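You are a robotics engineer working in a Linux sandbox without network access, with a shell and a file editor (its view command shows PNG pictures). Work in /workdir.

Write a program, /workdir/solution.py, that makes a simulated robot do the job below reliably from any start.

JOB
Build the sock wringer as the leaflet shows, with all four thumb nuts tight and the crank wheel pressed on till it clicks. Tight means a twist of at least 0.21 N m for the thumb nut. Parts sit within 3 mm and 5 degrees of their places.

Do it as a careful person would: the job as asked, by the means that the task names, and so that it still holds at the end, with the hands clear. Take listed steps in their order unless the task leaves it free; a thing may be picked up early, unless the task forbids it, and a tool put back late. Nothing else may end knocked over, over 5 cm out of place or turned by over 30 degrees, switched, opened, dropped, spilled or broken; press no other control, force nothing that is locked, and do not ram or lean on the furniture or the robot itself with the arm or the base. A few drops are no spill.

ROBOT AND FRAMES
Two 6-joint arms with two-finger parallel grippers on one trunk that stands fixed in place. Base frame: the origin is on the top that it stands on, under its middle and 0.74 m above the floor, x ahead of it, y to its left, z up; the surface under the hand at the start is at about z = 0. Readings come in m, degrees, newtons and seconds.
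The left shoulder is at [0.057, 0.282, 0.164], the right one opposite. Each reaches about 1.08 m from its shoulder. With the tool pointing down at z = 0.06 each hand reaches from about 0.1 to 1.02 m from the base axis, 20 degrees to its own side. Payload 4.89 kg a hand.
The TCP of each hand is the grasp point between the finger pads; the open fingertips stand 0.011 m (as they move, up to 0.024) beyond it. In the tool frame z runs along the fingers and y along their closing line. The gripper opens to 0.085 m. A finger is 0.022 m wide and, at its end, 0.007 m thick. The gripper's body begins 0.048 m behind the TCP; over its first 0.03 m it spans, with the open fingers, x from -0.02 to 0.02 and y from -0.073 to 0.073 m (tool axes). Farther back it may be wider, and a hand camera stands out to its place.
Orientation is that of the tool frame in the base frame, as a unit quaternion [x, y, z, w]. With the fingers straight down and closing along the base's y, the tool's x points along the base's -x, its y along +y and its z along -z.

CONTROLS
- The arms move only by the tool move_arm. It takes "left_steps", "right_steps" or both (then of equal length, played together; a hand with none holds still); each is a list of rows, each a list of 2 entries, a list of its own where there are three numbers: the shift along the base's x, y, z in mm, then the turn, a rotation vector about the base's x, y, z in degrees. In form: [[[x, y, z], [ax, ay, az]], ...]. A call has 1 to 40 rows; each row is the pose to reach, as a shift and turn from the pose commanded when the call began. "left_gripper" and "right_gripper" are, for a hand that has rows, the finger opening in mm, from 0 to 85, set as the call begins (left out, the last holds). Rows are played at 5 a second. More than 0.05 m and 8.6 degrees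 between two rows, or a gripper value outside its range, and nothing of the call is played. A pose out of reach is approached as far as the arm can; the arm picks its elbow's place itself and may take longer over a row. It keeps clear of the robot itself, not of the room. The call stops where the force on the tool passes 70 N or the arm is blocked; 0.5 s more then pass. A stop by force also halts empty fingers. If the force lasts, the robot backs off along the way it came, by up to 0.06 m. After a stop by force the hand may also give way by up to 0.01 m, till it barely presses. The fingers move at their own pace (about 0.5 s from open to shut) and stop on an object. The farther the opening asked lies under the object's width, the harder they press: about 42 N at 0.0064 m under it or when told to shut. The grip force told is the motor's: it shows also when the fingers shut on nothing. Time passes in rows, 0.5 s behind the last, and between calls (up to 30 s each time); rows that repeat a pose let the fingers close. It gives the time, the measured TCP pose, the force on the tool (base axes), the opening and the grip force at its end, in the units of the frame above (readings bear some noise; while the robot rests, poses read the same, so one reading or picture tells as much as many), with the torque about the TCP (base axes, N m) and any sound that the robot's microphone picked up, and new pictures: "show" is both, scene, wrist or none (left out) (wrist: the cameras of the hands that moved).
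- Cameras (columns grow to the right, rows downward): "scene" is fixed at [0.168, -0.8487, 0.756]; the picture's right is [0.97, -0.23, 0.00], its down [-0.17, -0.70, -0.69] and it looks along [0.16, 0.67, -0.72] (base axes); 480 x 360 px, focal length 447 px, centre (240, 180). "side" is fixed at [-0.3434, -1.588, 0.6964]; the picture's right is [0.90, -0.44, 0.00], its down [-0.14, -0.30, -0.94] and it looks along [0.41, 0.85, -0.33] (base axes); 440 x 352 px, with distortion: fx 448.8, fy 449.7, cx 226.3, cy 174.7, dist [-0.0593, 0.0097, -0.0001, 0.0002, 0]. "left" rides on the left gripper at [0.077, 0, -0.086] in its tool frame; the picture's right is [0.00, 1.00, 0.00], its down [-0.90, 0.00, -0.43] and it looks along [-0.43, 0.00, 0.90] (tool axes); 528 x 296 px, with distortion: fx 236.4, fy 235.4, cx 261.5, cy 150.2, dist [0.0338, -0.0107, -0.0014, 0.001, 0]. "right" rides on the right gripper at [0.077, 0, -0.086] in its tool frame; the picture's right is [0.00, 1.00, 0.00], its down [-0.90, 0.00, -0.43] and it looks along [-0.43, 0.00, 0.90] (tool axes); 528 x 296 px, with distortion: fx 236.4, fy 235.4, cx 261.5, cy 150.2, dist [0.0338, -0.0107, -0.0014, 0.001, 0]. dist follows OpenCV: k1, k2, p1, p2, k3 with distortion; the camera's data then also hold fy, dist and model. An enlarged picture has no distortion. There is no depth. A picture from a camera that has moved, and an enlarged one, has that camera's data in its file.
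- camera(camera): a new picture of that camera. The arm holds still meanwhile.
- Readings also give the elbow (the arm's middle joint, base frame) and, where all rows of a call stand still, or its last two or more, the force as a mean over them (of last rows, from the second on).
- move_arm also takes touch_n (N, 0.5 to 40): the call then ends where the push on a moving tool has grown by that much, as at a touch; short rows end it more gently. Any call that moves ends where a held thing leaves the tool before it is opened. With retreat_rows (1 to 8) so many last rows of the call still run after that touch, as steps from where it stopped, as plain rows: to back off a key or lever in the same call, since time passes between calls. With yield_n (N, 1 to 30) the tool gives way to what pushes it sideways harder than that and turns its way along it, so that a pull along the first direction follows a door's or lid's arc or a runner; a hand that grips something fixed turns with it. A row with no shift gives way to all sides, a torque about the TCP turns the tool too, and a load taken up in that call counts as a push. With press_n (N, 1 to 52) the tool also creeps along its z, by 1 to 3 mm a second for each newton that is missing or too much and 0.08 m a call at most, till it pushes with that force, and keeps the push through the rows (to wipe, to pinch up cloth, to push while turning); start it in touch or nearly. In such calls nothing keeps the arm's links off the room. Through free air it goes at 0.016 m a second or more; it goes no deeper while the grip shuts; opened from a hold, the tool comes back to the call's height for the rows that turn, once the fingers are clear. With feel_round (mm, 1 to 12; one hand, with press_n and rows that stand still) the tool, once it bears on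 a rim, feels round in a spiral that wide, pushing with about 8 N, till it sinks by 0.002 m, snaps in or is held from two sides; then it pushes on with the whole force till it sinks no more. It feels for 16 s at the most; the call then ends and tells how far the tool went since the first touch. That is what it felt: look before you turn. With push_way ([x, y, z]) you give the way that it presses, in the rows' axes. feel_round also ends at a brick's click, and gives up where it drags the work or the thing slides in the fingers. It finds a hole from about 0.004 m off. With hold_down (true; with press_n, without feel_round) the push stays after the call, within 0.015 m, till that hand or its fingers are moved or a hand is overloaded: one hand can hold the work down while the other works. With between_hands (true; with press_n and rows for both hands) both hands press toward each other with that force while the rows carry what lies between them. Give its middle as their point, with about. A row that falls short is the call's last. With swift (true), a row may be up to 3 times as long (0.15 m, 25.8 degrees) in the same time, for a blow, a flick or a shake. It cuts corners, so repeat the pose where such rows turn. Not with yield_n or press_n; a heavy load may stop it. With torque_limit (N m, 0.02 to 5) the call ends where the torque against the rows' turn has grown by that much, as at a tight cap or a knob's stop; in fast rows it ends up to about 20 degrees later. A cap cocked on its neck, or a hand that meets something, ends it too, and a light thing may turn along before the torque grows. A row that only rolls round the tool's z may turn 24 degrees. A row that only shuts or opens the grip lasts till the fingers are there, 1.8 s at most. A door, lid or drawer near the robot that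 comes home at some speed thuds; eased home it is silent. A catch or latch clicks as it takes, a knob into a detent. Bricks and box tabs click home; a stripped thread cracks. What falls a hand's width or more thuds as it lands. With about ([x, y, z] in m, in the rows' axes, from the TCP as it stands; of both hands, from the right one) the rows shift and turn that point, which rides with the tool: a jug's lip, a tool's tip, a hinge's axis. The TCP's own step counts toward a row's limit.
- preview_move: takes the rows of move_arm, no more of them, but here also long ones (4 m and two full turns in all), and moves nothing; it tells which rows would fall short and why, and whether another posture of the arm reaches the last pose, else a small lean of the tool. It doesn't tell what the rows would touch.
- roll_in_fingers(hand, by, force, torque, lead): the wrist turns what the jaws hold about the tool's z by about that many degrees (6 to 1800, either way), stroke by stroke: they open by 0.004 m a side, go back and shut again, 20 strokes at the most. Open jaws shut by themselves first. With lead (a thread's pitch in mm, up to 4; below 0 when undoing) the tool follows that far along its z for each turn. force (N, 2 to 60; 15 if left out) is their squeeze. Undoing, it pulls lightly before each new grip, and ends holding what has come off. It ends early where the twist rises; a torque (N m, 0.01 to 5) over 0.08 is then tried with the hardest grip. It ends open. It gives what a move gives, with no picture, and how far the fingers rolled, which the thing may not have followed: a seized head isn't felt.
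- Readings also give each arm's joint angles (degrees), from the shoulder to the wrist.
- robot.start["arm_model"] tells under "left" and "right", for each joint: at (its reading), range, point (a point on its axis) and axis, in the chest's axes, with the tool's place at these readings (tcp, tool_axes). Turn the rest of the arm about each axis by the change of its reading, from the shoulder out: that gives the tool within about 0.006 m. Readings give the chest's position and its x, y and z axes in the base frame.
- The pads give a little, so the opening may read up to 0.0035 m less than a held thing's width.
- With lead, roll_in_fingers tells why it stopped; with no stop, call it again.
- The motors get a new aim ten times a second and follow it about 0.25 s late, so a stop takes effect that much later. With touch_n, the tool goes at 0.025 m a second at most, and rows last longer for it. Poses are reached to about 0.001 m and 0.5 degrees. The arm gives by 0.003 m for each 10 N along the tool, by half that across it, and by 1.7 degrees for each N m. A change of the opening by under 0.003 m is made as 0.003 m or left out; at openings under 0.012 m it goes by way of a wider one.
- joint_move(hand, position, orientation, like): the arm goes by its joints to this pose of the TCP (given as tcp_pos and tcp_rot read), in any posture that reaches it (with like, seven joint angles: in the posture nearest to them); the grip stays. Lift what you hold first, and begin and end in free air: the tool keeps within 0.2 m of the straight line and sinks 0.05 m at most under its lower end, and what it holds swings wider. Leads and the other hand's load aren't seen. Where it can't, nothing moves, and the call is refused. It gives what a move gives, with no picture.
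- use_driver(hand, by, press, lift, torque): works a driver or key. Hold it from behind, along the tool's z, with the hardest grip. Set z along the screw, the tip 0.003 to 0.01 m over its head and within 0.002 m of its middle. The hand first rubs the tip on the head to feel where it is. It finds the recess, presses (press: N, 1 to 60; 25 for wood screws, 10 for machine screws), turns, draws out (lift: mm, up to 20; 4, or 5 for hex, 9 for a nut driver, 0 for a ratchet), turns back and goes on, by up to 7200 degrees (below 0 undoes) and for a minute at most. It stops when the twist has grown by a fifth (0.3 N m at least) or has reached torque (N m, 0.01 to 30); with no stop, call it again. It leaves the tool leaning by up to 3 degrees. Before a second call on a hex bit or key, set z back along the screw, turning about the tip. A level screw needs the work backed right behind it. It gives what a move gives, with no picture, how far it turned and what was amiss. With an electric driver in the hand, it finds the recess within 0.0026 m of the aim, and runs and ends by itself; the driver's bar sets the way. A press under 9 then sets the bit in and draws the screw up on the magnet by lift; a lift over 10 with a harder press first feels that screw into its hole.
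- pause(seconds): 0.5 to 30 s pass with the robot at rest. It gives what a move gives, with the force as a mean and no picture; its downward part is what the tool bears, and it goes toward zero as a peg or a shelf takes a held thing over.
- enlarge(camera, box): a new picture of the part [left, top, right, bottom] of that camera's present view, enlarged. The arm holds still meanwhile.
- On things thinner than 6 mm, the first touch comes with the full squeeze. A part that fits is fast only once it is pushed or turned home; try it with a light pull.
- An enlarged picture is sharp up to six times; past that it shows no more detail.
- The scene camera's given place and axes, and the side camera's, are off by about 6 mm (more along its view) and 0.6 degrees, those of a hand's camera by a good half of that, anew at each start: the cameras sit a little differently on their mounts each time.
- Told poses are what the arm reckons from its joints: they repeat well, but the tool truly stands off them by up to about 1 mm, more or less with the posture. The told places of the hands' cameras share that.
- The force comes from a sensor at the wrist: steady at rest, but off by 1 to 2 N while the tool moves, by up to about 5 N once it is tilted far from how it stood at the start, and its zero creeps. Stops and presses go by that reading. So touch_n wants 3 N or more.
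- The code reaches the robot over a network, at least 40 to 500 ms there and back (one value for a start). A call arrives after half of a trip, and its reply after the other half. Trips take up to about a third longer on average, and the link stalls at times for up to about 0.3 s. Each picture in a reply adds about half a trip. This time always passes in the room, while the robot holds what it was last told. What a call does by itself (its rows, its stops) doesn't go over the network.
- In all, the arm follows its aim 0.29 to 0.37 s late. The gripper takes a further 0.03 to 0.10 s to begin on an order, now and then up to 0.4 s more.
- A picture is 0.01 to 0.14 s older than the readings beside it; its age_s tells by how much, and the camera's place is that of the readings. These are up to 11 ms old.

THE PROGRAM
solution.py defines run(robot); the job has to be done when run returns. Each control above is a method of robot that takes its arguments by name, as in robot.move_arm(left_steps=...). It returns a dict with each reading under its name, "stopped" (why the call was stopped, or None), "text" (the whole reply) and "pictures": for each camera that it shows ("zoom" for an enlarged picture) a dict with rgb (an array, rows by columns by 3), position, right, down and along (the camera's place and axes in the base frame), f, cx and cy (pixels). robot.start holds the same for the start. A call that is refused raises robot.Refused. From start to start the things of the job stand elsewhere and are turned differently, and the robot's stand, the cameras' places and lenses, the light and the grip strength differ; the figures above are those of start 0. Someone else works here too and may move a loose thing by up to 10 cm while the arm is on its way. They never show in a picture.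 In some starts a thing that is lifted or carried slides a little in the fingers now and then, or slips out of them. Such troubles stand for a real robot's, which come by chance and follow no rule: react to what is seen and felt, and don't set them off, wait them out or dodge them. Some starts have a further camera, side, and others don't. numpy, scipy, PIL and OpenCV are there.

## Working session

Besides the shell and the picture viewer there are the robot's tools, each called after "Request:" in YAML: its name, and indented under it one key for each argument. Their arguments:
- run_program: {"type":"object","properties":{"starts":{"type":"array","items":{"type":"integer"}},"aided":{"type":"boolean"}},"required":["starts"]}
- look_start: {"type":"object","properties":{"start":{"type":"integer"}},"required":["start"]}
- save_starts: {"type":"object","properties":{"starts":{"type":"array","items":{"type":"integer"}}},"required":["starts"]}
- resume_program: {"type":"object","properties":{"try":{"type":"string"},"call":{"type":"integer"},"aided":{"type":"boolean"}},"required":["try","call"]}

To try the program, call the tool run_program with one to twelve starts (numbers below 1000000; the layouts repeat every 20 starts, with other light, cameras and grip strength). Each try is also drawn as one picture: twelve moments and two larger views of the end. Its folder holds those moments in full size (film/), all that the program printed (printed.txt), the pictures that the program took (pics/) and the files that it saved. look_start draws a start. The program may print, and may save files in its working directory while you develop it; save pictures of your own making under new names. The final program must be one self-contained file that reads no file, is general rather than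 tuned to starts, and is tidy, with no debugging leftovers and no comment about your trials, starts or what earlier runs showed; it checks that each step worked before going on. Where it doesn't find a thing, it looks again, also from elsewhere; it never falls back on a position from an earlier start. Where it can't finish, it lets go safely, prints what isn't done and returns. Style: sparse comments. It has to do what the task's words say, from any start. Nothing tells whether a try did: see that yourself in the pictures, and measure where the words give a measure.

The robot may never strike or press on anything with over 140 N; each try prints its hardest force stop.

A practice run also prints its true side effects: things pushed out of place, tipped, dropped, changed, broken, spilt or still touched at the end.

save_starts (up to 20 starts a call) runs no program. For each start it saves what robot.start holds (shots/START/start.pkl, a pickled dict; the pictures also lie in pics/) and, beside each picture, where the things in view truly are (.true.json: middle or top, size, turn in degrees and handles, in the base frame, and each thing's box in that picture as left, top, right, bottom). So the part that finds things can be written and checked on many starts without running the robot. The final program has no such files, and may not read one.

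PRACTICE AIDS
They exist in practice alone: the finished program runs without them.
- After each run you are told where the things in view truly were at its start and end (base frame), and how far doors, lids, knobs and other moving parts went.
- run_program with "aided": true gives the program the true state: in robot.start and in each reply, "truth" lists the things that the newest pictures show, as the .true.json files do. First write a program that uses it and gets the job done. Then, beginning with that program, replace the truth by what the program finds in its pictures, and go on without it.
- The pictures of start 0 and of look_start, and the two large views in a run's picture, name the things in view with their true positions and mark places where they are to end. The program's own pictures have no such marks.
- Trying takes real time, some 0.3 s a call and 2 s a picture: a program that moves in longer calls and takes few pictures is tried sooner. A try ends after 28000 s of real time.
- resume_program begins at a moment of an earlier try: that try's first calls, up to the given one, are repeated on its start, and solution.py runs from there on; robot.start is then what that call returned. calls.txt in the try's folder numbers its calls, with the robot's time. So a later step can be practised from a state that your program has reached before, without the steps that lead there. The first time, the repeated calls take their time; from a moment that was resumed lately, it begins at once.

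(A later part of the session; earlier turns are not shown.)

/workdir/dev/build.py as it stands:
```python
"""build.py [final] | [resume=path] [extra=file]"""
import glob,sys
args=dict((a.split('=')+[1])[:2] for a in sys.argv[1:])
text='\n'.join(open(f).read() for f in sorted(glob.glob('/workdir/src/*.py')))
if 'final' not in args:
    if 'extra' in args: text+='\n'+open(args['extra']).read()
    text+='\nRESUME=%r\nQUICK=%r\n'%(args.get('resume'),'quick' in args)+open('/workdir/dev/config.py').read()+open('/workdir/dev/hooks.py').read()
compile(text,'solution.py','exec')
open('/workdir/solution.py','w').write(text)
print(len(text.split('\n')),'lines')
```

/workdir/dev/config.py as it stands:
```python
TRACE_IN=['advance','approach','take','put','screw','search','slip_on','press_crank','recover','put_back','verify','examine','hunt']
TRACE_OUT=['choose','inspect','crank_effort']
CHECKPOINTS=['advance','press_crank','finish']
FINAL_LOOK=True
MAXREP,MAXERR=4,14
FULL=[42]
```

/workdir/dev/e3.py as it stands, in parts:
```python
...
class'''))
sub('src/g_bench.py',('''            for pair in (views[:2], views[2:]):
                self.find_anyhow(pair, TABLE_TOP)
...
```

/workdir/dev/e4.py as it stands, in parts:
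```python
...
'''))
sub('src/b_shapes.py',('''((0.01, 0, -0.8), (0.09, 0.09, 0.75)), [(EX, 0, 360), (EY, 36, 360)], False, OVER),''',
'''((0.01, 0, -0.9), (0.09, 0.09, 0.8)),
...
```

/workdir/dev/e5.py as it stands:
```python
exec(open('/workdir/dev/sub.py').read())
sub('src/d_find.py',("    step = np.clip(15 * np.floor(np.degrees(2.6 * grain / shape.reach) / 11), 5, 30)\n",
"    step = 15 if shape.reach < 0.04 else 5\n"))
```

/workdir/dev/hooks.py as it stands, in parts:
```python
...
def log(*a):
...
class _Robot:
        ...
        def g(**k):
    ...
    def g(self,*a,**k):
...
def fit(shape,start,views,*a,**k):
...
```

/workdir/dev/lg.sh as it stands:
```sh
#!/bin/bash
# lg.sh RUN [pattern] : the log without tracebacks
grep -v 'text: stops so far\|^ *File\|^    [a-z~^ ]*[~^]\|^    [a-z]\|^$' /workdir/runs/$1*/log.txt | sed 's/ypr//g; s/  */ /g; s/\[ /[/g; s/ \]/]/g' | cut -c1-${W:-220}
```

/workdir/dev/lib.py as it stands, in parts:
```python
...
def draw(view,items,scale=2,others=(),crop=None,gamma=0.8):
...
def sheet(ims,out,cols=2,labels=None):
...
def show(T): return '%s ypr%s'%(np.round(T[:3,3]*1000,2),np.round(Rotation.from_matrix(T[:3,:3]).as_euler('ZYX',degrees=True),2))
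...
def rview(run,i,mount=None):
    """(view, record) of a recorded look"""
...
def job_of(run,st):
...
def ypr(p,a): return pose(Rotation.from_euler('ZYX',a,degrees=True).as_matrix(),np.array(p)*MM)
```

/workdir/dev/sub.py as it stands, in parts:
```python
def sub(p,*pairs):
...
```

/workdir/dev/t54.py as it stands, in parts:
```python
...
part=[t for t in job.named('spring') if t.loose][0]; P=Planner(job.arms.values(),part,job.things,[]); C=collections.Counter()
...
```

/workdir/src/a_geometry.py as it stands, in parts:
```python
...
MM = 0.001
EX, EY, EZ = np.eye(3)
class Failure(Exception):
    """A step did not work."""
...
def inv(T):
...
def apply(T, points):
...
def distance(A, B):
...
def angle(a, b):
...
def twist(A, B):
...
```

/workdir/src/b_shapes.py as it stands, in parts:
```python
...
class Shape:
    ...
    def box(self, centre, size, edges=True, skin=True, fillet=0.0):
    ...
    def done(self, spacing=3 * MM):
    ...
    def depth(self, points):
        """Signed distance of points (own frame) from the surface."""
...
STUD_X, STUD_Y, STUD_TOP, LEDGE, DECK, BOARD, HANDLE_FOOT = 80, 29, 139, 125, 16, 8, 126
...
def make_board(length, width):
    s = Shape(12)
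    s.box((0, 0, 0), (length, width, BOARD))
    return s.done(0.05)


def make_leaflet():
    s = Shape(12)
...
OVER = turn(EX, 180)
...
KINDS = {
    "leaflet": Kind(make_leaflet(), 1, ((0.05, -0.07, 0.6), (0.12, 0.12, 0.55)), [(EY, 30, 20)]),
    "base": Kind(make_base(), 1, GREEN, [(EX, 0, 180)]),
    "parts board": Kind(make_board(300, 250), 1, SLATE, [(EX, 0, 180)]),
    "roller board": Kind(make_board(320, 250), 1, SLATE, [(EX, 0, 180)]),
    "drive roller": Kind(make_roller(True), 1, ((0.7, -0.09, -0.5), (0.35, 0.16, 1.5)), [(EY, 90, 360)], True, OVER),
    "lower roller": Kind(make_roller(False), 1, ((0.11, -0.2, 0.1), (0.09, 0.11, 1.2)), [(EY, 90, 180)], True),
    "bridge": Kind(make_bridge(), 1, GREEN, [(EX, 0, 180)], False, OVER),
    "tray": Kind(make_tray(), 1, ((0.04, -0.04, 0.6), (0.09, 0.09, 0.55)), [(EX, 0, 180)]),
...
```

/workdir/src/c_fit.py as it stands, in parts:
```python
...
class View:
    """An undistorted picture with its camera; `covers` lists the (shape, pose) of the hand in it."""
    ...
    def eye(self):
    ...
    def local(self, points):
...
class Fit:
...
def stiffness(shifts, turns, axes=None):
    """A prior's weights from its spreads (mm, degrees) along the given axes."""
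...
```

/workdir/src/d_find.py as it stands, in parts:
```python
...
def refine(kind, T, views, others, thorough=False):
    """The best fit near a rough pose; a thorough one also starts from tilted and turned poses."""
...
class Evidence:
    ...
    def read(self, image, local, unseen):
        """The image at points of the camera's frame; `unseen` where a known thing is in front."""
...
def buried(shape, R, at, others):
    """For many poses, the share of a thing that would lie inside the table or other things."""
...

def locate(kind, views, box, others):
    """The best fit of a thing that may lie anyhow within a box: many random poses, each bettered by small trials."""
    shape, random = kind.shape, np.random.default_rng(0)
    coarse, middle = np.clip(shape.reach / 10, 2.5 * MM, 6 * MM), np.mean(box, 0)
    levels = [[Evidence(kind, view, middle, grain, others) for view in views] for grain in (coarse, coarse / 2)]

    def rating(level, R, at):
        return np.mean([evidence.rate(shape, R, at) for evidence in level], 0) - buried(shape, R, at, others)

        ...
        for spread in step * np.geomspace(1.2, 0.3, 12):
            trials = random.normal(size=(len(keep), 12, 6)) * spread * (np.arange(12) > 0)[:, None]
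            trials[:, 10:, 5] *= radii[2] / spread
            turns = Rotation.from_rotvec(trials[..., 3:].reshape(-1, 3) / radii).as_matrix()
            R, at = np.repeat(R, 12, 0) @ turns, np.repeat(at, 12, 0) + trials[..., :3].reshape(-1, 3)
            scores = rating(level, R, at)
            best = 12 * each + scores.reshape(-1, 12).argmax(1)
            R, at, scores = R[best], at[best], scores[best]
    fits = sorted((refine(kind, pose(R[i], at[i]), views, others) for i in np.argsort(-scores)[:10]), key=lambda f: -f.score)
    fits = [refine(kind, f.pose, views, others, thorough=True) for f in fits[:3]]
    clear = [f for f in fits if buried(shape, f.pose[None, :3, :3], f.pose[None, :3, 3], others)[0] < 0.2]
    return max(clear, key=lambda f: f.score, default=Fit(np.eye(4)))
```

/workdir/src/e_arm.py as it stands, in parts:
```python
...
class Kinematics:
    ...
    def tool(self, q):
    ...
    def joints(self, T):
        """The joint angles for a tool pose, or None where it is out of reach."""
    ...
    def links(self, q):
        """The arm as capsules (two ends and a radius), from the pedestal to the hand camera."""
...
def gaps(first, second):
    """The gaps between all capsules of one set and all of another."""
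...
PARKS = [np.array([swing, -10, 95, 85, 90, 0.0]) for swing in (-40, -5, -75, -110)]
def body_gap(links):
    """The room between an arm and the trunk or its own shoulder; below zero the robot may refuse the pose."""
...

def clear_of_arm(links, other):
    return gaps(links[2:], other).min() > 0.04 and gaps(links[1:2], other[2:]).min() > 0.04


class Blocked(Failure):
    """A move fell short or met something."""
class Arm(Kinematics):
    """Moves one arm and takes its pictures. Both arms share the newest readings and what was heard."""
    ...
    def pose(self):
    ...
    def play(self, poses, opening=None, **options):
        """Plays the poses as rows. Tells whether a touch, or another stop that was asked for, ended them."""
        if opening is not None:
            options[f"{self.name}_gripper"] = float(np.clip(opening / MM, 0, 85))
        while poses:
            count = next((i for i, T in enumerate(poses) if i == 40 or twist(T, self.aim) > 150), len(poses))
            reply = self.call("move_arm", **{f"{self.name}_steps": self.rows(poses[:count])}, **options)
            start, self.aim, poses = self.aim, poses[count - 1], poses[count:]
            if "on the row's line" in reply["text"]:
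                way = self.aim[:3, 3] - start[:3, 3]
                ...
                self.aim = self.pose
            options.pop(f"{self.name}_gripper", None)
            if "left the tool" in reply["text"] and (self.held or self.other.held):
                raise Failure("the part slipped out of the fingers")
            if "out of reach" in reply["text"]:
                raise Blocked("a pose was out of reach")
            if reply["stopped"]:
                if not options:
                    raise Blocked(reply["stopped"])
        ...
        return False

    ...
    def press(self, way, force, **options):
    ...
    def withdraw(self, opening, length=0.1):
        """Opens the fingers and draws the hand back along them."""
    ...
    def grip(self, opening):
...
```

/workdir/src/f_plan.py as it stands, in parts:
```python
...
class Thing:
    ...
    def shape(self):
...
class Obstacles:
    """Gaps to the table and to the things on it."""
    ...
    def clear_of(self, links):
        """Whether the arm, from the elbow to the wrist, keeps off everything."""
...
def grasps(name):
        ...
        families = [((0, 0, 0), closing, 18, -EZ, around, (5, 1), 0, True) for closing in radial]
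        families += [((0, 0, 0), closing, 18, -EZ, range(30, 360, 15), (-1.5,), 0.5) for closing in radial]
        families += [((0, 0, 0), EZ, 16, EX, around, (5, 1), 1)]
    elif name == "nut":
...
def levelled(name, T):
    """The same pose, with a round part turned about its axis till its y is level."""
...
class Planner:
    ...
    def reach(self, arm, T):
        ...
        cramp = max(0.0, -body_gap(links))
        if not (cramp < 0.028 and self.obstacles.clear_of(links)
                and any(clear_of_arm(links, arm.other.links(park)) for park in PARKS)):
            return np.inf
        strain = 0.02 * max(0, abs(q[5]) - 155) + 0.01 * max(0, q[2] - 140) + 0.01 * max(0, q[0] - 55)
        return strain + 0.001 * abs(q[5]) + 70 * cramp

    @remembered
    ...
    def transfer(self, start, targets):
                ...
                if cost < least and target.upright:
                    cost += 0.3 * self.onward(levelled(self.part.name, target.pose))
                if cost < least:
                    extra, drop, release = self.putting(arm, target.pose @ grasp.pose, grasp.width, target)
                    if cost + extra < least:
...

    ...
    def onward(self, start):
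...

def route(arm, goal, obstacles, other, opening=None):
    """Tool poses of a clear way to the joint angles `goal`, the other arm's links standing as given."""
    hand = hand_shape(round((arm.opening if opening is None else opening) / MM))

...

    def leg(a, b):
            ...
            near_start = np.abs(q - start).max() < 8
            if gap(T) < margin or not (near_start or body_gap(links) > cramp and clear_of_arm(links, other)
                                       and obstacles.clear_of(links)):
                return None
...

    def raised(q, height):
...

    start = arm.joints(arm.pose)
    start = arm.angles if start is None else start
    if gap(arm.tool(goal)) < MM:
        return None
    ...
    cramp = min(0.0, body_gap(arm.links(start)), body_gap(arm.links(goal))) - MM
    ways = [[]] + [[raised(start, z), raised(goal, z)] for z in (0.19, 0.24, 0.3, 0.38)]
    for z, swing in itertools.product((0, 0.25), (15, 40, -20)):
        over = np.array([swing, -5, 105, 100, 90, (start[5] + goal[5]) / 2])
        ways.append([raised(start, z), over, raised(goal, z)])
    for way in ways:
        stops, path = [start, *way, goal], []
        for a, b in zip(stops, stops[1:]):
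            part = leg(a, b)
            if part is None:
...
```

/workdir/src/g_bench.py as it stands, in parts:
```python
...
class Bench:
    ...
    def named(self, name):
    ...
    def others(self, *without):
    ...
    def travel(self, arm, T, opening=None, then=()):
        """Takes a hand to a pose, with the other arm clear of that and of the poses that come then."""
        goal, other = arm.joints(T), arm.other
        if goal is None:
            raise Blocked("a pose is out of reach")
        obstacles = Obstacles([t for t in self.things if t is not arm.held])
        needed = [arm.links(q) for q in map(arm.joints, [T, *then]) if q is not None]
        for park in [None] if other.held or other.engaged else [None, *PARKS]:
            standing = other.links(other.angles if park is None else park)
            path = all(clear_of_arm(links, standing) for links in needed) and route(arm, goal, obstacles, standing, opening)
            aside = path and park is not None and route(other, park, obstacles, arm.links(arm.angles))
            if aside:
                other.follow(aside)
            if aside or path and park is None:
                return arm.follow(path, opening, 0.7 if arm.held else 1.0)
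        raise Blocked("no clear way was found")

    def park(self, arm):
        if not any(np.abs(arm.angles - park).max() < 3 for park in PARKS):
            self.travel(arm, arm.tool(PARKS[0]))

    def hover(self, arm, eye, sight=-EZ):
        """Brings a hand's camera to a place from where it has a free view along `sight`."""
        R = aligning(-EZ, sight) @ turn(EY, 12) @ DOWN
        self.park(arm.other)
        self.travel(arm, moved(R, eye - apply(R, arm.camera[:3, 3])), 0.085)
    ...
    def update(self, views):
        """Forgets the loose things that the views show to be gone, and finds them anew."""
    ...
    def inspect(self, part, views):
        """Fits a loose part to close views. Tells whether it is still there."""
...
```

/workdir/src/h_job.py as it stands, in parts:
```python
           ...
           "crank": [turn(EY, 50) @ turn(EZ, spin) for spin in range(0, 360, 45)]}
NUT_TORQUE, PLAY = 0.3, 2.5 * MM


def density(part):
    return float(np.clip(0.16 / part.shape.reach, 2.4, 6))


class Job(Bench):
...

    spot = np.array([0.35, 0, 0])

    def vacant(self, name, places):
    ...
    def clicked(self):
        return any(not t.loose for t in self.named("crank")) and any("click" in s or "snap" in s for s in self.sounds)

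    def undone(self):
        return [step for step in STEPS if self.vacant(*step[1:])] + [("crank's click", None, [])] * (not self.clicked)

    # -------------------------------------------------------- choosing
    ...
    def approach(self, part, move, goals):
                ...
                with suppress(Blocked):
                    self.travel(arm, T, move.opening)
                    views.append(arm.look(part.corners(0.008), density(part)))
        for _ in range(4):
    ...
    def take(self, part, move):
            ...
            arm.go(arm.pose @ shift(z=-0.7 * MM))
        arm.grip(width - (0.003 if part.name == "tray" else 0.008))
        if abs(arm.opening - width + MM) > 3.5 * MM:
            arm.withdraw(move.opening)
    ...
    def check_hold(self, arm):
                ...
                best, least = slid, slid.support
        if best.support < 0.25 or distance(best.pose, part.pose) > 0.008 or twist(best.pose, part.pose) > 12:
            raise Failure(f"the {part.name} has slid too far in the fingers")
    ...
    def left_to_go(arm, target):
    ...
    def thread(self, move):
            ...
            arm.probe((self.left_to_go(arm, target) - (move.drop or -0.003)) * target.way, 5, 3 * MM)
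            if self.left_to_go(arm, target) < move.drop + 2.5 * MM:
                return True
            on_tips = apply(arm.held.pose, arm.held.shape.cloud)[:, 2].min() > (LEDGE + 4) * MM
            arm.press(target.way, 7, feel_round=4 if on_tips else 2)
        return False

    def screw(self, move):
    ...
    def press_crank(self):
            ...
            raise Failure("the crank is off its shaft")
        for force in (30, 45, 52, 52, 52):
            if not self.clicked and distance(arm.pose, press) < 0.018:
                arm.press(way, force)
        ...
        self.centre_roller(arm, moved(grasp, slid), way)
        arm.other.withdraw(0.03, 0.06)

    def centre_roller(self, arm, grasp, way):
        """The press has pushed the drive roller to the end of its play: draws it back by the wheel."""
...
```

```bash
cd /workdir && cp -r src src_bak_030 && cat > /tmp/e1.py <<'EOF'
exec(open('/workdir/dev/sub.py').read())
sub('src/b_shapes.py',
('''    s.box((0, 0, 0), (length, width, BOARD))
    return s.done(0.05)
''','''    s.box((0, 0, 0), (length, width, BOARD))
    s.done(0.05)
    s.boxes = [(np.array([0, 0, BOARD / 2 - 50]) * MM, np.array([length / 2, width / 2, 50]) * MM)]
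    return s
'''),
('''GREEN, [(EX, 0, 180)], False, OVER),''','''GREEN, [(EX, 0, 180)]),'''))
sub('src/d_find.py',
('''def locate(kind, views, box, others):''','''def sunk(shape, T, others):
    """How deep a thing would reach into the table or other things."""
    cloud = apply(T, shape.cloud[::3])
    near = [other.depth(apply(inv(U), cloud)).min() for other, U in others if distance(T, U) < shape.reach + other.reach]
    return -min([cloud[:, 2].min(), *near])


def locate(kind, views, box, others):'''),
('''    fits = sorted((refine(kind, pose(R[i], at[i]), views, others) for i in np.argsort(-scores)[:10]), key=lambda f: -f.score)
    fits = [refine(kind, f.pose, views, others, thorough=True) for f in fits[:3]]
    clear = [f for f in fits if buried(shape, f.pose[None, :3, :3], f.pose[None, :3, 3], others)[0] < 0.2]
    return max(clear, key=lambda f: f.score, default=Fit(np.eye(4)))''',
'''    starts = [T for T in (pose(R[i], at[i]) for i in np.argsort(-scores)) if sunk(shape, T, others) < 10 * MM]
    fits = sorted((refine(kind, T, views, others) for T in starts[:10]), key=lambda f: -f.score)
    fits = [refine(kind, f.pose, views, others, thorough=True) for f in fits[:3]]
    clear = [f for f in fits if sunk(shape, f.pose, others) < min(8 * MM, 0.5 * shape.reach)]
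    return max(clear, key=lambda f: f.score, default=Fit(np.eye(4)))'''))
sub('src/e_arm.py',
('''def clear_of_arm(links, other):
    return gaps(links[2:], other).min() > 0.04 and gaps(links[1:2], other[2:]).min() > 0.04
''','''def clear_of_arm(links, other, room=0.04):
    return gaps(links[2:], other).min() > room and gaps(links[1:2], other[2:]).min() > room
'''),
('''            start, self.aim, poses = self.aim, poses[count - 1], poses[count:]
''','''            start, self.aim, played, poses = self.aim, poses[count - 1], poses[:count], poses[count:]
'''),
('''            if "left the tool" in reply["text"] and (self.held or self.other.held):
                raise Failure("the part slipped out of the fingers")
            if "out of reach" in reply["text"]:
                raise Blocked("a pose was out of reach")
            if reply["stopped"]:
''','''            if "left the tool" in reply["text"]:
                if self.held or self.other.held:
                    raise Failure("the part slipped out of the fingers")
                nearest = np.argmin([distance(T, self.aim) + 0.005 * twist(T, self.aim) for T in played])
                poses = played[min(nearest + 1, count - 1):] * (count > 1) + poses
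            elif "out of reach" in reply["text"]:
                raise Blocked("a pose was out of reach")
            elif reply["stopped"]:
'''))
sub('src/f_plan.py',
('''        families += [((0, 0, 0), closing, 18, -EZ, range(30, 360, 15), (-1.5,), 0.5) for closing in radial]
''','''        families += [((0, 0, 0), closing, 18, -EZ, around, (-1.5, -3), 0.6) for closing in radial]
'''),
('''        if not (cramp < 0.028 and self.obstacles.clear_of(links)
                and any(clear_of_arm(links, arm.other.links(park)) for park in PARKS)):
            return np.inf
        strain = 0.02 * max(0, abs(q[5]) - 155) + 0.01 * max(0, q[2] - 140) + 0.01 * max(0, q[0] - 55)
        return strain + 0.001 * abs(q[5]) + 70 * cramp
''','''        if cramp > 0.028 or not self.obstacles.clear_of(links):
            return np.inf
        yielding = next((min(i, 1) for i, park in enumerate(PARKS) if clear_of_arm(links, arm.other.links(park))), np.inf)
        strain = 0.02 * max(0, abs(q[5]) - 155) + 0.01 * max(0, q[2] - 140) + 0.01 * max(0, q[0] - 55)
        return strain + 0.001 * abs(q[5]) + 70 * cramp + 0.5 * yielding
'''),
('''                    cost += 0.3 * self.onward(levelled(self.part.name, target.pose))
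''','''                    cost += 0.3 * self.onward(levelled(self.part.name, target.pose))
                cost += 5 * max(0.0, -0.1 - arm.side * target.pose[1, 3])
'''),
('''def route(arm, goal, obstacles, other, opening=None):
    """Tool poses of a clear way to the joint angles `goal`, the other arm's links standing as given."""
''','''def route(arm, goal, obstacles, other, opening=None, tries=0):
    """Tool poses of a clear way to the joint angles `goal`, the other arm's links standing as given.
    Besides the plain ways it tries so many random detours, and lets those pass closer to the other arm."""
'''),
('''body_gap(links) > cramp and clear_of_arm(links, other)
''','''body_gap(links) > cramp and clear_of_arm(links, other, room)
'''),
('''    ways = [[]] + [[raised''','''    room, random = 0.025 if tries else 0.04, np.random.default_rng(0)
    ways = [[]] + [[raised'''),
('''        ways.append([raised(start, z), over, raised(goal, z)])
''','''        ways.append([raised(start, z), over, raised(goal, z)])
    for share in np.linspace(0.1, 1, tries):
        detours = [arm.joints(arm.tool(q + share * random.normal(size=6) * (30, 25, 25, 25, 15, 25))) for q in (start, goal)]
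        ways.append([q for q in detours if q is not None])
'''))
sub('src/g_bench.py',
('''        goal, other = arm.joints(T), arm.other
        if goal is None:
            raise Blocked("a pose is out of reach")
        obstacles = Obstacles([t for t in self.things if t is not arm.held])
        needed = [arm.links(q) for q in map(arm.joints, [T, *then]) if q is not None]
        for park in [None] if other.held or other.engaged else [None, *PARKS]:
            standing = other.links(other.angles if park is None else park)
            path = all(clear_of_arm(links, standing) for links in needed) and route(arm, goal, obstacles, standing, opening)
            aside = path and park is not None and route(other, park, obstacles, arm.links(arm.angles))
            if aside:
                other.follow(aside)
            if aside or path and park is None:
                return arm.follow(path, opening, 0.7 if arm.held else 1.0)
        raise Blocked("no clear way was found")
''','''        goal, other = arm.joints(T), arm.other
        if goal is None:
            raise Blocked("a pose is out of reach")
        obstacles, speed = Obstacles([t for t in self.things if t is not arm.held]), 0.7 if arm.held else 1.0
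        needed = [arm.links(q) for q in map(arm.joints, [T, *then]) if q is not None]
        stands = [other.angles] + ([] if other.held or other.engaged else PARKS)
        stands = [(i, q) for i, q in enumerate(stands) if all(clear_of_arm(links, other.links(q)) for links in needed)]
        here = arm.joints(arm.pose)
        here, now = arm.angles if here is None else here, other.links(other.angles)
        # The other arm stays, or steps aside at once, or only after this one has drawn back.
        for tries, wait, (moves, stand) in itertools.product((0, 80), (here, PARKS[0]), stands):
            if wait is not here and not moves:
                continue
            legs = [(arm, here, wait, now, opening)] * (wait is not here)
            legs += [(other, other.angles, stand, arm.links(wait), None)] * (moves > 0)
            legs += [(arm, wait, goal, other.links(stand), opening)]
            paths = list(itertools.takewhile(bool, (route(*leg, obstacles, tries) for leg in legs)))
            if len(paths) == len(legs):
                for (mover, *_, width), path in zip(legs, paths):
                    mover.follow(path, width, speed)
                return
        raise Blocked("no clear way was found")
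'''))
sub('src/f_plan.py',
('def route(arm, goal, obstacles, other, opening=None, tries=0):','def route(arm, start, goal, other, opening, obstacles, tries):'),
('''    """Tool poses of a clear way to the joint angles `goal`, the other''','''    """Tool poses of a clear way between two sets of joint angles, the other'''),
('''    start = arm.joints(arm.pose)
    start = arm.angles if start is None else start
''',''))
sub('src/h_job.py',
('''def density(part):
    return float(np.clip(0.16 / part.shape.reach, 2.4, 6))
''','''def density(part):
    """Pixels to the millimetre for a close view; a finer one would show the nut's knurls and no rim."""
    return 3.0 if part.name == "nut" else float(np.clip(0.16 / part.shape.reach, 2.4, 6))
'''),
('''    spot = np.array([0.35, 0, 0])
''','''    spot, pressed_on = np.array([0.35, 0, 0]), False
'''),
('''        return any(not t.loose for t in self.named("crank")) and any("click" in s or "snap" in s for s in self.sounds)
''','''        return any("click" in sound or "snap" in sound for sound in self.sounds)
'''),
('''* (not self.clicked)
''','''* (not self.pressed_on)
'''),
('''                    self.travel(arm, T, move.opening)
''','''                    self.travel(arm, T, move.opening, [grasp])
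'''),
('''        arm.grip(width - (0.003 if part.name == "tray" else 0.008))
''','''        arm.grip(width - SQUEEZE.get(part.name, 8) * MM)
'''),
('''NUT_TORQUE, PLAY''','''SQUEEZE = {"tray": 3, "spring": 5.5}
NUT_TORQUE, PLAY'''),
('best.support < 0.25 or','best.support < 0.15 or'),
('''            if self.left_to_go(arm, target) < move.drop + 2.5 * MM:
                return True
            on_tips = apply(arm.held.pose, arm.held.shape.cloud)[:, 2].min() > (LEDGE + 4) * MM
            arm.press(target.way, 7, feel_round=4 if on_tips else 2)
        return False
''','''            if self.left_to_go(arm, target) > move.drop + 2.5 * MM:
                on_tips = apply(arm.held.pose, arm.held.shape.cloud)[:, 2].min() > (LEDGE + 4) * MM
                arm.press(target.way, 7, feel_round=4 if on_tips else 2)
            if self.left_to_go(arm, target) <= move.drop + 2.5 * MM:
                return True
        return False
'''),
('''        for force in (30, 45, 52, 52, 52):
''','''        arm.press(way, 30)
        for force in (45, 52, 52, 52):
'''),
('''        arm.other.withdraw(0.03, 0.06)

''','''        self.pressed_on = True
        arm.other.withdraw(0.03, 0.06)

'''))
EOF
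python3 /tmp/e1.py && cat > dev/t56.py <<'EOF'
exec(open('/workdir/dev/lib.py').read())
def fake(job):
    def follow(self,path,opening=None,speed=1):
        T=path[-1]; q=self.joints(T); L=self.other.links(self.other.angles)
        print('   follow',self.name,len(path),q.round(),'min arm gap %.3f'%min(gaps(self.links(self.joints(U))[2:],L).min() for U in path if self.joints(U) is not None))
        self.readings[self.name+'_tcp_pos']=T[:3,3]; self.readings[self.name+'_tcp_rot']=Rotation.from_matrix(T[:3,:3]).as_quat(); self.readings[self.name+'_joint angles']=np.insert(q,2,0); self.aim=T
    Arm.follow=follow
for run,st,name,T in (('030_start44',489,'left',None),('030_start55','40','right',ypr((268.4,311.1,146.3),(-86.9,-9.6,179.6)))):
    job=job_of(run,st); fake(job); arm=job.arms[name]; t=time.time()
    try: job.travel(arm,arm.tool(PARKS[0]) if T is None else T,0.03); job.park(arm); job.park(arm.other)
    except Failure as e: print(e)
    print(run,'%.1fs'%(time.time()-t))
EOF
python3 dev/t56.py; python3 dev/t54.py | tail -1
```

```text
   follow left 39 [-40. -10.  95.  85.  90.   0.] min arm gap 0.027
030_start44 0.6s
   follow right 33 [-40. -10.  95.  85.  90.   0.] min arm gap 0.096
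   follow left 12 [ -5. -10.  95.  85.  90.   0.] min arm gap 0.393
   follow right 46 [ 65.  45.  54.  91.  94. -27.] min arm gap 0.031
   follow right 46 [-40. -10.  95.  85.  90.   0.] min arm gap 0.031
030_start55 2.3s
Counter({('left', 'ik'): 516, ('right', 'reach'): 341, ('left', 'hand'): 279, ('right', 'hand'): 202, ('right', 'ik'): 134, ('right', 'body'): 104, ('right', 'hover'): 64, ('left', 'body'): 47, ('left', 'hover'): 21, ('right', 'ok'): 10, ('right', 'lift'): 9, ('left', 'ok'): 1})
```

```bash
cd /workdir && for r in 42 44 57 41; do W=150 dev/lg.sh 030_start$r | grep 'inspect bridge\|locate bridge' | head -4; done
```

```text
 576 892.3 refine inspect bridge [90, 91] Fit(0.64/0.77 n385 [378.6 -324. 12.5] [-90. 0.2 -179.7]) d[0.58 1.02 -0.48] r[-0.02 179.72 0.26]
 576 892.3 locate bridge [90, 91] 3.3s Fit(0.64/0.77 n385 [378.7 -324. 12.5] [-90. 0.2 -179.8])
 616 936.4 refine inspect bridge [97, 98] Fit(0.65/0.76 n387 [378.4 -324.2 12.7] [-90. 0.2 -179.2]) d[0.31 0.9 -0.33] r[-0.04 179.2 0.26]
 616 936.4 locate bridge [97, 98] 3.1s Fit(0.65/0.76 n387 [378.4 -324.2 12.7] [-90. 0.2 -179.2])
 554 824.2 refine inspect bridge [86, 87] Fit(0.71/0.79 n379 [377.8 -324.6 12.6] [-90. 0.1 179.8]) d[0.25 1.45 -0.41] r[-0.16 -179.78 -0.19]
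 508 825.3 refine inspect bridge [79, 80] Fit(0.78/0.86 n383 [377.6 -424.3 12.5] [-90. 0.3 -179.7]) d[-0.41 0.89 -0.52] r[0.05 179.69 0.46]
 684 1014.3 refine inspect bridge [105, 106] Fit(0.80/0.92 n468 [378.4 -425.2 11.6] [-90.1 -0.2 -0.2]) d[0.37 -0.67 -1.38] r[-0.15 0.2 -0.]
```

```bash
cd /workdir && cat > dev/t57.py <<'EOF'
exec(open('/workdir/dev/lib.py').read())
ims=[]
for run,ids in (('030_start42',(90,91)),('030_start44',(86,87)),('030_start57',(79,80)),('030_start41',(105,106))):
    job=job_of(run,str(ids[-1])); V=[rview(run,i)[0] for i in ids]; part=job.named('bridge')[0]; T=part.pose; t=time.time()
    f=refine(KINDS['bridge'],T,V,job.others(part),thorough=True); g=locate(KINDS['bridge'],V,T[:3,3]+np.array([[-.025],[.025]]),job.others(part))
    print(run,'%.2f/%.2f'%(f.support,f.colour),show(f.pose),'| %.2f'%g.support,show(g.pose),job.inspect(part,V),show(part.pose),'%.1fs'%(time.time()-t))
    ims.append(cv2.resize(draw(V[-1],[(part.shape,part.pose)],1),None,fx=1,fy=1))
sheet(ims,'pics/a.png',2)
EOF
python3 dev/t57.py
```

```text
030_start42 0.64/0.75 [ 378.78 -324.07   12.49] ypr[-89.99   0.16  -0.09] | 0.64 [ 378.79 -324.07   12.5 ] ypr[-89.99   0.16  -0.07] True [ 378.93 -324.29   13.  ] ypr[-89.95   0.     0.  ] 8.4s
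030_start44 0.69/0.78 [ 377.83 -324.6    12.53] ypr[-90.02   0.15  -0.36] | 0.69 [ 377.84 -324.59   12.55] ypr[89.97 -0.14  0.33] True [ 377.91 -324.73   13.  ] ypr[89.99  0.    0.  ] 7.7s
030_start57 0.76/0.86 [ 377.72 -424.3    12.3 ] ypr[-90.04   0.32  -0.08] | 0.76 [ 377.72 -424.29   12.31] ypr[89.96 -0.32  0.07] True [ 377.72 -424.42   13.  ] ypr[-90.03  -0.     0.  ] 4.5s
030_start41 0.80/0.92 [ 378.37 -425.24   11.63] ypr[-90.13  -0.15  -0.19] | 0.80 [ 378.36 -425.23   11.72] ypr[-90.11  -0.12  -0.14] True [ 378.05 -425.15   13.  ] ypr[-90.04   0.    -0.  ] 4.4s
```

```bash
cd /workdir && cat > dev/t58.py <<'EOF'
exec(open('/workdir/dev/lib.py').read())
import re
def resampled(v,dens,at):
    s=min(1,dens/MM*v.local(at)[2]/v.f); w=View.__new__(View); w.__dict__.update({k:x for k,x in v.__dict__.items() if k!='tints'})
    w.rgb=cv2.resize(v.rgb,None,fx=s,fy=s,interpolation=cv2.INTER_LINEAR); w.f=v.f*s; w.centre=(v.centre+.5)*s-.5; w.blurs={}; return w
for run in ('030_start41','030_start46','030_start53','029_start38'):
    L=open(f'runs/{run}/log.txt').read()
    for m in re.finditer(r'refine inspect nut \[([\d, ]+)\] Fit\(\S+ n\d+ \[([^\]]+)\]',L):
        ids=eval('['+m[1]+']'); at=np.array(m[2].split(),float)*MM; job=job_of(run,str(ids[-1])); part=min(job.named('nut'),key=lambda t:np.linalg.norm(t.pose[:3,3]-at)); out=[]
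        for dens in (6,4,3,2.5):
            V=[resampled(rview(run,i)[0],dens,at) for i in ids]; f=refine(KINDS['nut'],part.pose,V,job.others(part),thorough=True)
            out.append('%.2f d%.1f a%.0f'%(f.support,np.linalg.norm(f.pose[:3,3]-at)*1000,angle(f.pose[:3,2],EZ)))
        print(run,ids,' | '.join(out),flush=True)
    for m in list(re.finditer(r'fit check_hold nut \[(\d+)\]',L))[:3]:
        i=int(m[1]); job=job_of(run,str(i)); v,d=rview(run,i); arm=job.arms[d['arm']]; part=arm.held; out=[]
        for dens in (9,4.5,3.5,3):
            f=fit(part.shape,part.pose,[resampled(v,dens,part.pose[:3,3])],(),(1.2,.7,.5),stiffness((.3,.3,.15),(.2,.5,.2),arm.pose)); out.append('%.2f %s'%(f.support,((f.pose-part.pose)[:3,3]*1000).round(1)))
        print('  hold',i,' | '.join(out))
EOF
python3 dev/t58.py
```

```text
030_start41 [110, 111] 0.56 d0.1 a4 | 0.62 d0.2 a1 | 0.67 d0.2 a1 | 0.71 d0.3 a2
030_start41 [114, 115] 0.65 d0.1 a2 | 0.70 d0.1 a2 | 0.75 d0.1 a2 | 0.78 d0.2 a2
030_start41 [118, 119] 0.64 d0.1 a4 | 0.69 d0.3 a4 | 0.72 d0.5 a5 | 0.76 d0.6 a4
030_start41 [118, 119, 120] 0.52 d0.3 a4 | 0.56 d0.2 a3 | 0.60 d0.2 a3 | 0.64 d0.4 a3
030_start41 [125, 126] 0.59 d0.2 a2 | 0.65 d0.4 a1 | 0.70 d0.3 a1 | 0.72 d0.3 a1
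030_start41 [129, 130] 0.67 d0.2 a42 | 0.74 d0.2 a42 | 0.78 d0.3 a42 | 0.81 d0.3 a42
030_start41 [132, 133] 0.66 d0.1 a3 | 0.72 d0.2 a2 | 0.77 d0.1 a2 | 0.80 d0.2 a2
  hold 112 0.51 [-0.4 -0.2  0. ] | 0.64 [-0.4 -0.1 -0. ] | 0.67 [-0.4 -0.1 -0. ] | 0.67 [-0.4 -0.1 -0. ]
  hold 116 0.46 [-0.8 -0.5  0. ] | 0.44 [-0.4 -0.3  0. ] | 0.41 [-0.2 -0.1  0. ] | 0.42 [-0.1 -0.1  0. ]
  hold 127 0.34 [-0.3 -0.6  0.1] | 0.39 [-0.2 -0.4  0. ] | 0.38 [-0.1 -0.3  0. ] | 0.39 [-0.1 -0.2  0. ]
030_start46 [90, 91] 0.59 d0.1 a2 | 0.66 d0.2 a1 | 0.70 d0.2 a1 | 0.74 d0.2 a1
030_start46 [94, 95] 0.63 d0.1 a1 | 0.70 d0.2 a2 | 0.74 d0.2 a2 | 0.78 d0.1 a1
030_start46 [98, 99] 0.64 d0.1 a2 | 0.70 d0.1 a3 | 0.73 d0.2 a2 | 0.77 d0.2 a2
030_start46 [102, 103] 0.63 d0.1 a2 | 0.69 d0.1 a1 | 0.73 d0.2 a1 | 0.76 d0.2 a1
  hold 92 0.53 [-0.2 -0.6  0.1] | 0.67 [-0.2 -0.6  0.1] | 0.68 [-0.2 -0.5  0.1] | 0.68 [-0.1 -0.5  0.1]
  hold 96 0.52 [ 0.9 -0.1  0.1] | 0.51 [ 0.6 -0.1  0.1] | 0.41 [ 0.4 -0.1  0.1] | 0.36 [ 0.1 -0.1  0. ]
  hold 100 0.56 [ 0.1 -0.3  0.1] | 0.69 [ 0.1 -0.3  0.1] | 0.71 [ 0.1 -0.3  0.1] | 0.72 [ 0.1 -0.2  0. ]
030_start53 [98, 99] 0.63 d0.2 a2 | 0.70 d0.1 a2 | 0.75 d0.1 a2 | 0.78 d0.3 a2
030_start53 [102, 103] 0.65 d0.0 a2 | 0.72 d0.1 a2 | 0.77 d0.1 a2 | 0.80 d0.2 a2
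030_start53 [106, 107] 0.65 d0.1 a2 | 0.72 d0.1 a2 | 0.77 d0.1 a2 | 0.80 d0.2 a2
030_start53 [110, 111] 0.64 d0.3 a2 | 0.69 d0.1 a2 | 0.73 d0.1 a1 | 0.77 d0.1 a1
  hold 100 0.54 [-0.6  0.3 -0.1] | 0.63 [-0.6  0.3 -0.1] | 0.64 [-0.6  0.3 -0.1] | 0.65 [-0.5  0.3 -0.1]
  hold 104 0.48 [-0.3 -0.3  0.1] | 0.63 [-0.2 -0.3  0.1] | 0.66 [-0.2 -0.3  0. ] | 0.68 [-0.2 -0.3  0. ]
  hold 108 0.55 [-0.1  0.   0. ] | 0.66 [-0.1  0.  -0. ] | 0.69 [-0.1  0.  -0. ] | 0.70 [-0.1  0.  -0. ]
```

```bash
cd /workdir && python3 - <<'EOF'
exec(open('dev/lib.py').read())
print(len(glob.glob('runs/030_start49/v/*')))
ims=[cv2.resize(rview('030_start49',i)[0].rgb,(640,380),interpolation=cv2.INTER_AREA) for i in (1,3,4,5,6,7)]
sheet(ims,'pics/a.png',2)
EOF
W=170 dev/lg.sh 030_start49 | head -30
```

```text
22
 4 3.1 pads d[1.17 1.16 -7.22] r[-0.05 0.46 0.02] 0.76
 8 7.5 pads d[-0.79 -2.97 -4.64] r[-0.1 0.24 0.04] 0.89
 48 39.5 detect leaflet [3] 0.0s ..
 48 39.5 detect base [4, 5, 6, 7] 2.9s [Fit(0.38/0.28 n507 [346.6 -31.1 -0.] [-89.9 0. 0.])]
 48 39.5 detect parts board [4, 5, 6, 7] 1.9s [Fit(0.72/0.82 n113 [344.3 254.8 4.] [-0.1 -0. -0.])]
 48 39.5 detect roller board [4, 5, 6, 7] 1.8s [Fit(0.60/0.58 n186 [351.2 -335.2 4.] [-0.1 -0. -0.])]
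 48 39.5 detect drive roller [4, 5, 6, 7] 1.1s [Fit(0.76/0.87 n281 [291. -325.1 25.2] [-177.3 87.1 -87.1])]
 48 39.5 detect lower roller [4, 5, 6, 7] 1.6s [Fit(0.90/0.22 n141 [223.4 -323.9 27.5] [36. 89.6 126.2])]
 48 39.5 detect bridge [4, 5, 6, 7] 2.9s [Fit(0.70/0.54 n457 [378.8 -325.1 12.7] [-90.1 -0. 0.1])]
 48 39.5 detect tray [4, 5, 6, 7] 2.5s [Fit(0.50/0.72 n86 [547.1 113.7 6.2] [-89.3 3.4 13.8])]
 48 39.5 detect block [4, 5, 6, 7] 8.4s [Fit(0.93/0.95 n96 [429.2 147.2 27.5] [-82. 0.1 0.4]), Fit(0.92/0.94 n96 [444.6 227.9 28.1] [0.1 1.3 -0.]), Fit(0.89/0.95 n142 [44
 48 39.5 detect crank [4, 5, 6, 7] 47.9s [Fit(0.25/0.98 n107 [80.9 26.8 18.4] [-93.1 -26.1 5.9])]
 48 39.5 detect nut [4, 5, 6, 7] 2.6s [Fit(0.88/0.98 n57 [223.2 225.7 15.2] [3.1 -3.8 2.7]), Fit(0.85/1.00 n82 [222.7 285.2 15.4] [0. 0. -0.1]), Fit(0.73/0.87 n90 [188.8 
 48 39.5 detect spring [4, 5, 6, 7] 1.7s [Fit(0.86/0.94 n104 [278.9 168.4 15.5] [-2.3 -0.2 2.4]), Fit(0.85/0.95 n110 [295.8 259. 15.4] [-2.8 0.5 -1.1]), Fit(0.85/0.70 n54
 48 39.5 detect plate [4, 5, 6, 7] 14.9s [Fit(0.90/0.94 n180 [361.9 306.4 11.] [62.7 0.1 -1.3]), Fit(0.88/0.94 n195 [345. 195. 11.6] [-90. 0.1 2.1])]
 48 39.5 locate crank [4, 5] 3.1s Fit(0.71/0.76 n176 [477.6 -420.5 26.1] [-89.4 -0.2 0.6])
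 48 39.5 search [leaflet, base] ..
 57 80.3 refine update nut [8] Fit(0.54/0.27 n86 [224.9 284.7 15.4] [0. -0.1 -2.5]) d[2.18 -0.54 -0.06] r[-2.54 -0.13 0.]
 57 80.3 refine update nut [8] Fit(0.54/0.27 n86 [224.9 284.7 15.4] [0. -0.1 -2.5]) d[2.18 -0.54 -0.06] r[-2.54 -0.13 0.]
 57 80.3 refine update nut [8] Fit(0.02/0.01 n96 [188.6 379.7 11.5] [163.7 44.4 0.9]) d[-0.18 0.24 0.18] r[-0.53 0.39 -0.61]
 57 80.3 refine update nut [8] Fit(0.02/0.01 n96 [188.6 379.7 11.5] [163.7 44.4 0.9]) d[-0.18 0.24 0.18] r[-0.53 0.39 -0.61]
 57 80.3 refine update spring [8] Fit(0.60/0.00 n58 [280.4 167.9 15.8] [0.2 1.3 -2.9]) d[1.52 -0.16 -0.17] r[-2.86 1.31 0.26]
 57 80.3 refine update spring [8] Fit(0.60/0.00 n58 [280.4 167.9 15.8] [0.2 1.3 -2.9]) d[1.52 -0.16 -0.17] r[-2.86 1.31 0.26]
 57 80.3 refine update spring [8] Fit(0.55/0.01 n57 [297.7 259.1 16.] [0.3 0.9 -2.]) d[1.81 -0.01 -0.] r[-2.05 0.91 0.27]
 57 80.3 refine update spring [8] Fit(0.56/0.08 n57 [297.7 259.1 16.] [20.2 1.4 -1.6]) d[1.82 0.01 -0.02] r[-1.85 1.14 20.23]
 57 80.3 detect nut [8] 0.6s [Fit(0.54/0.27 n86 [225. 284.9 15.] [0. -0.3 -2.5]), Fit(0.38/0.44 n85 [298. 260.2 15.9] [0. -0.1 3.1])]
 57 80.3 detect spring [8] 0.2s [Fit(0.60/0.00 n58 [280.6 168.1 15.5] [0. 1.3 -2.5]), Fit(0.55/0.01 n57 [297.9 259.4 15.5] [0. 0.6 -1.8])]
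 57 80.3 locate nut [8] 1.5s Fit(0.45/0.65 n65 [114.3 -412.5 31.3] [-44.5 65.2 168.4])
 57 80.3 locate spring [8] 1.5s Fit(0.30/0.72 n63 [277.5 -373.2 47.7] [-19.8 -12.8 -31.6])
 65 89.7 refine update lower roller [9] Fit(0.59/0.07 n124 [223.2 -324.8 27.4] [-89.9 89.6 0.5]) d[0.19 -0.06 1.54] r[-0.39 -0. -0.25]
```

View /workdir/pics/a.png

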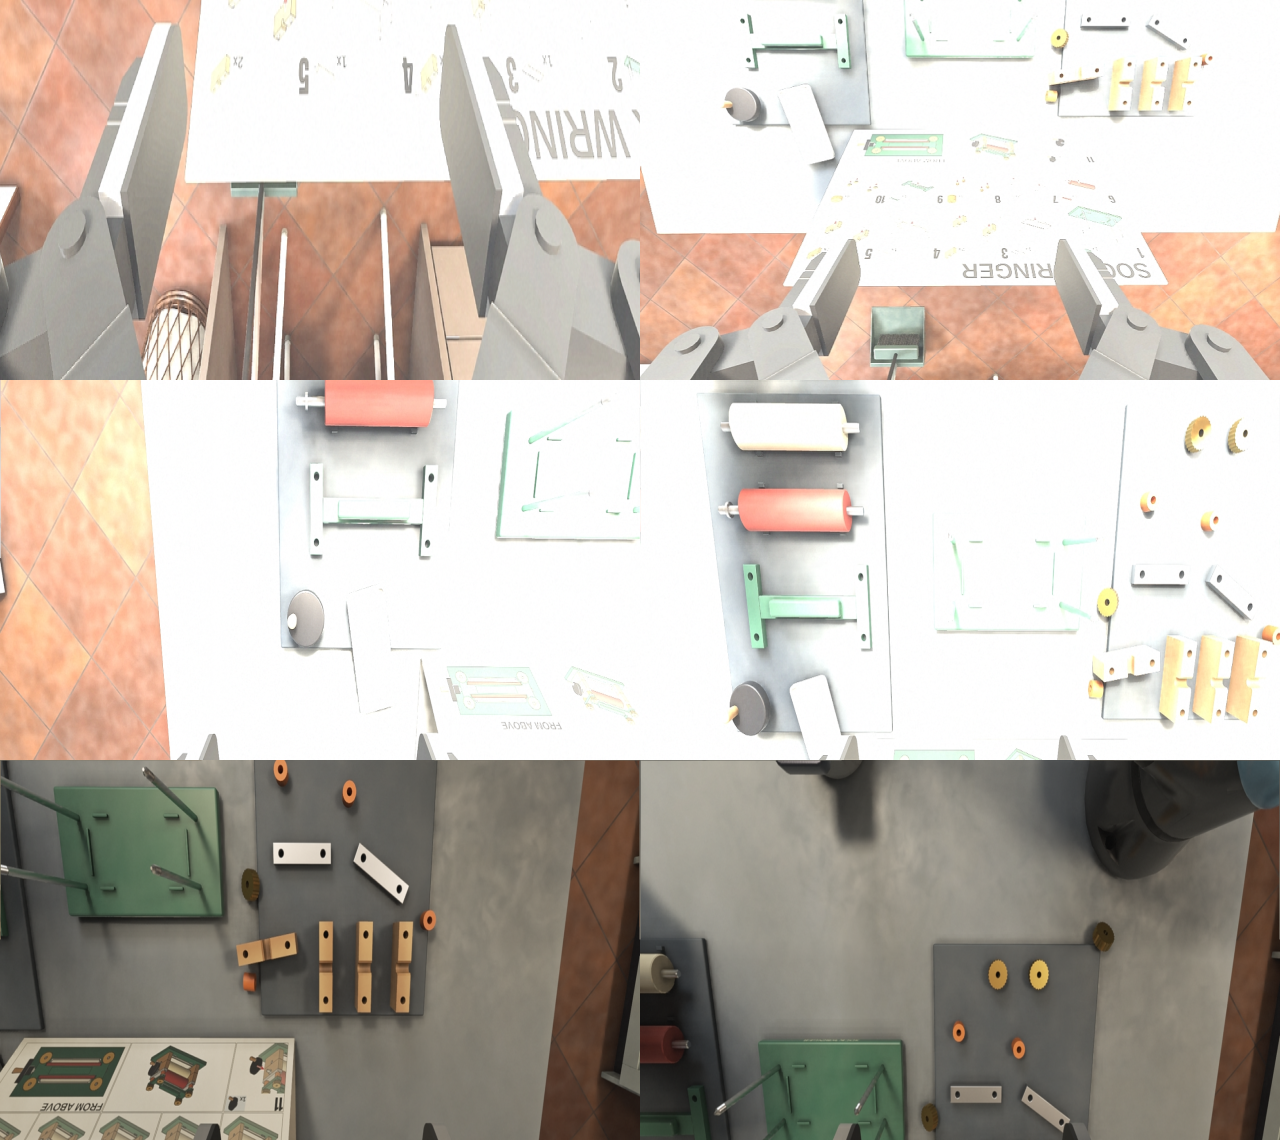

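```bash
cd /workdir && python3 dev/build.py
```

```text
2486 lines
```

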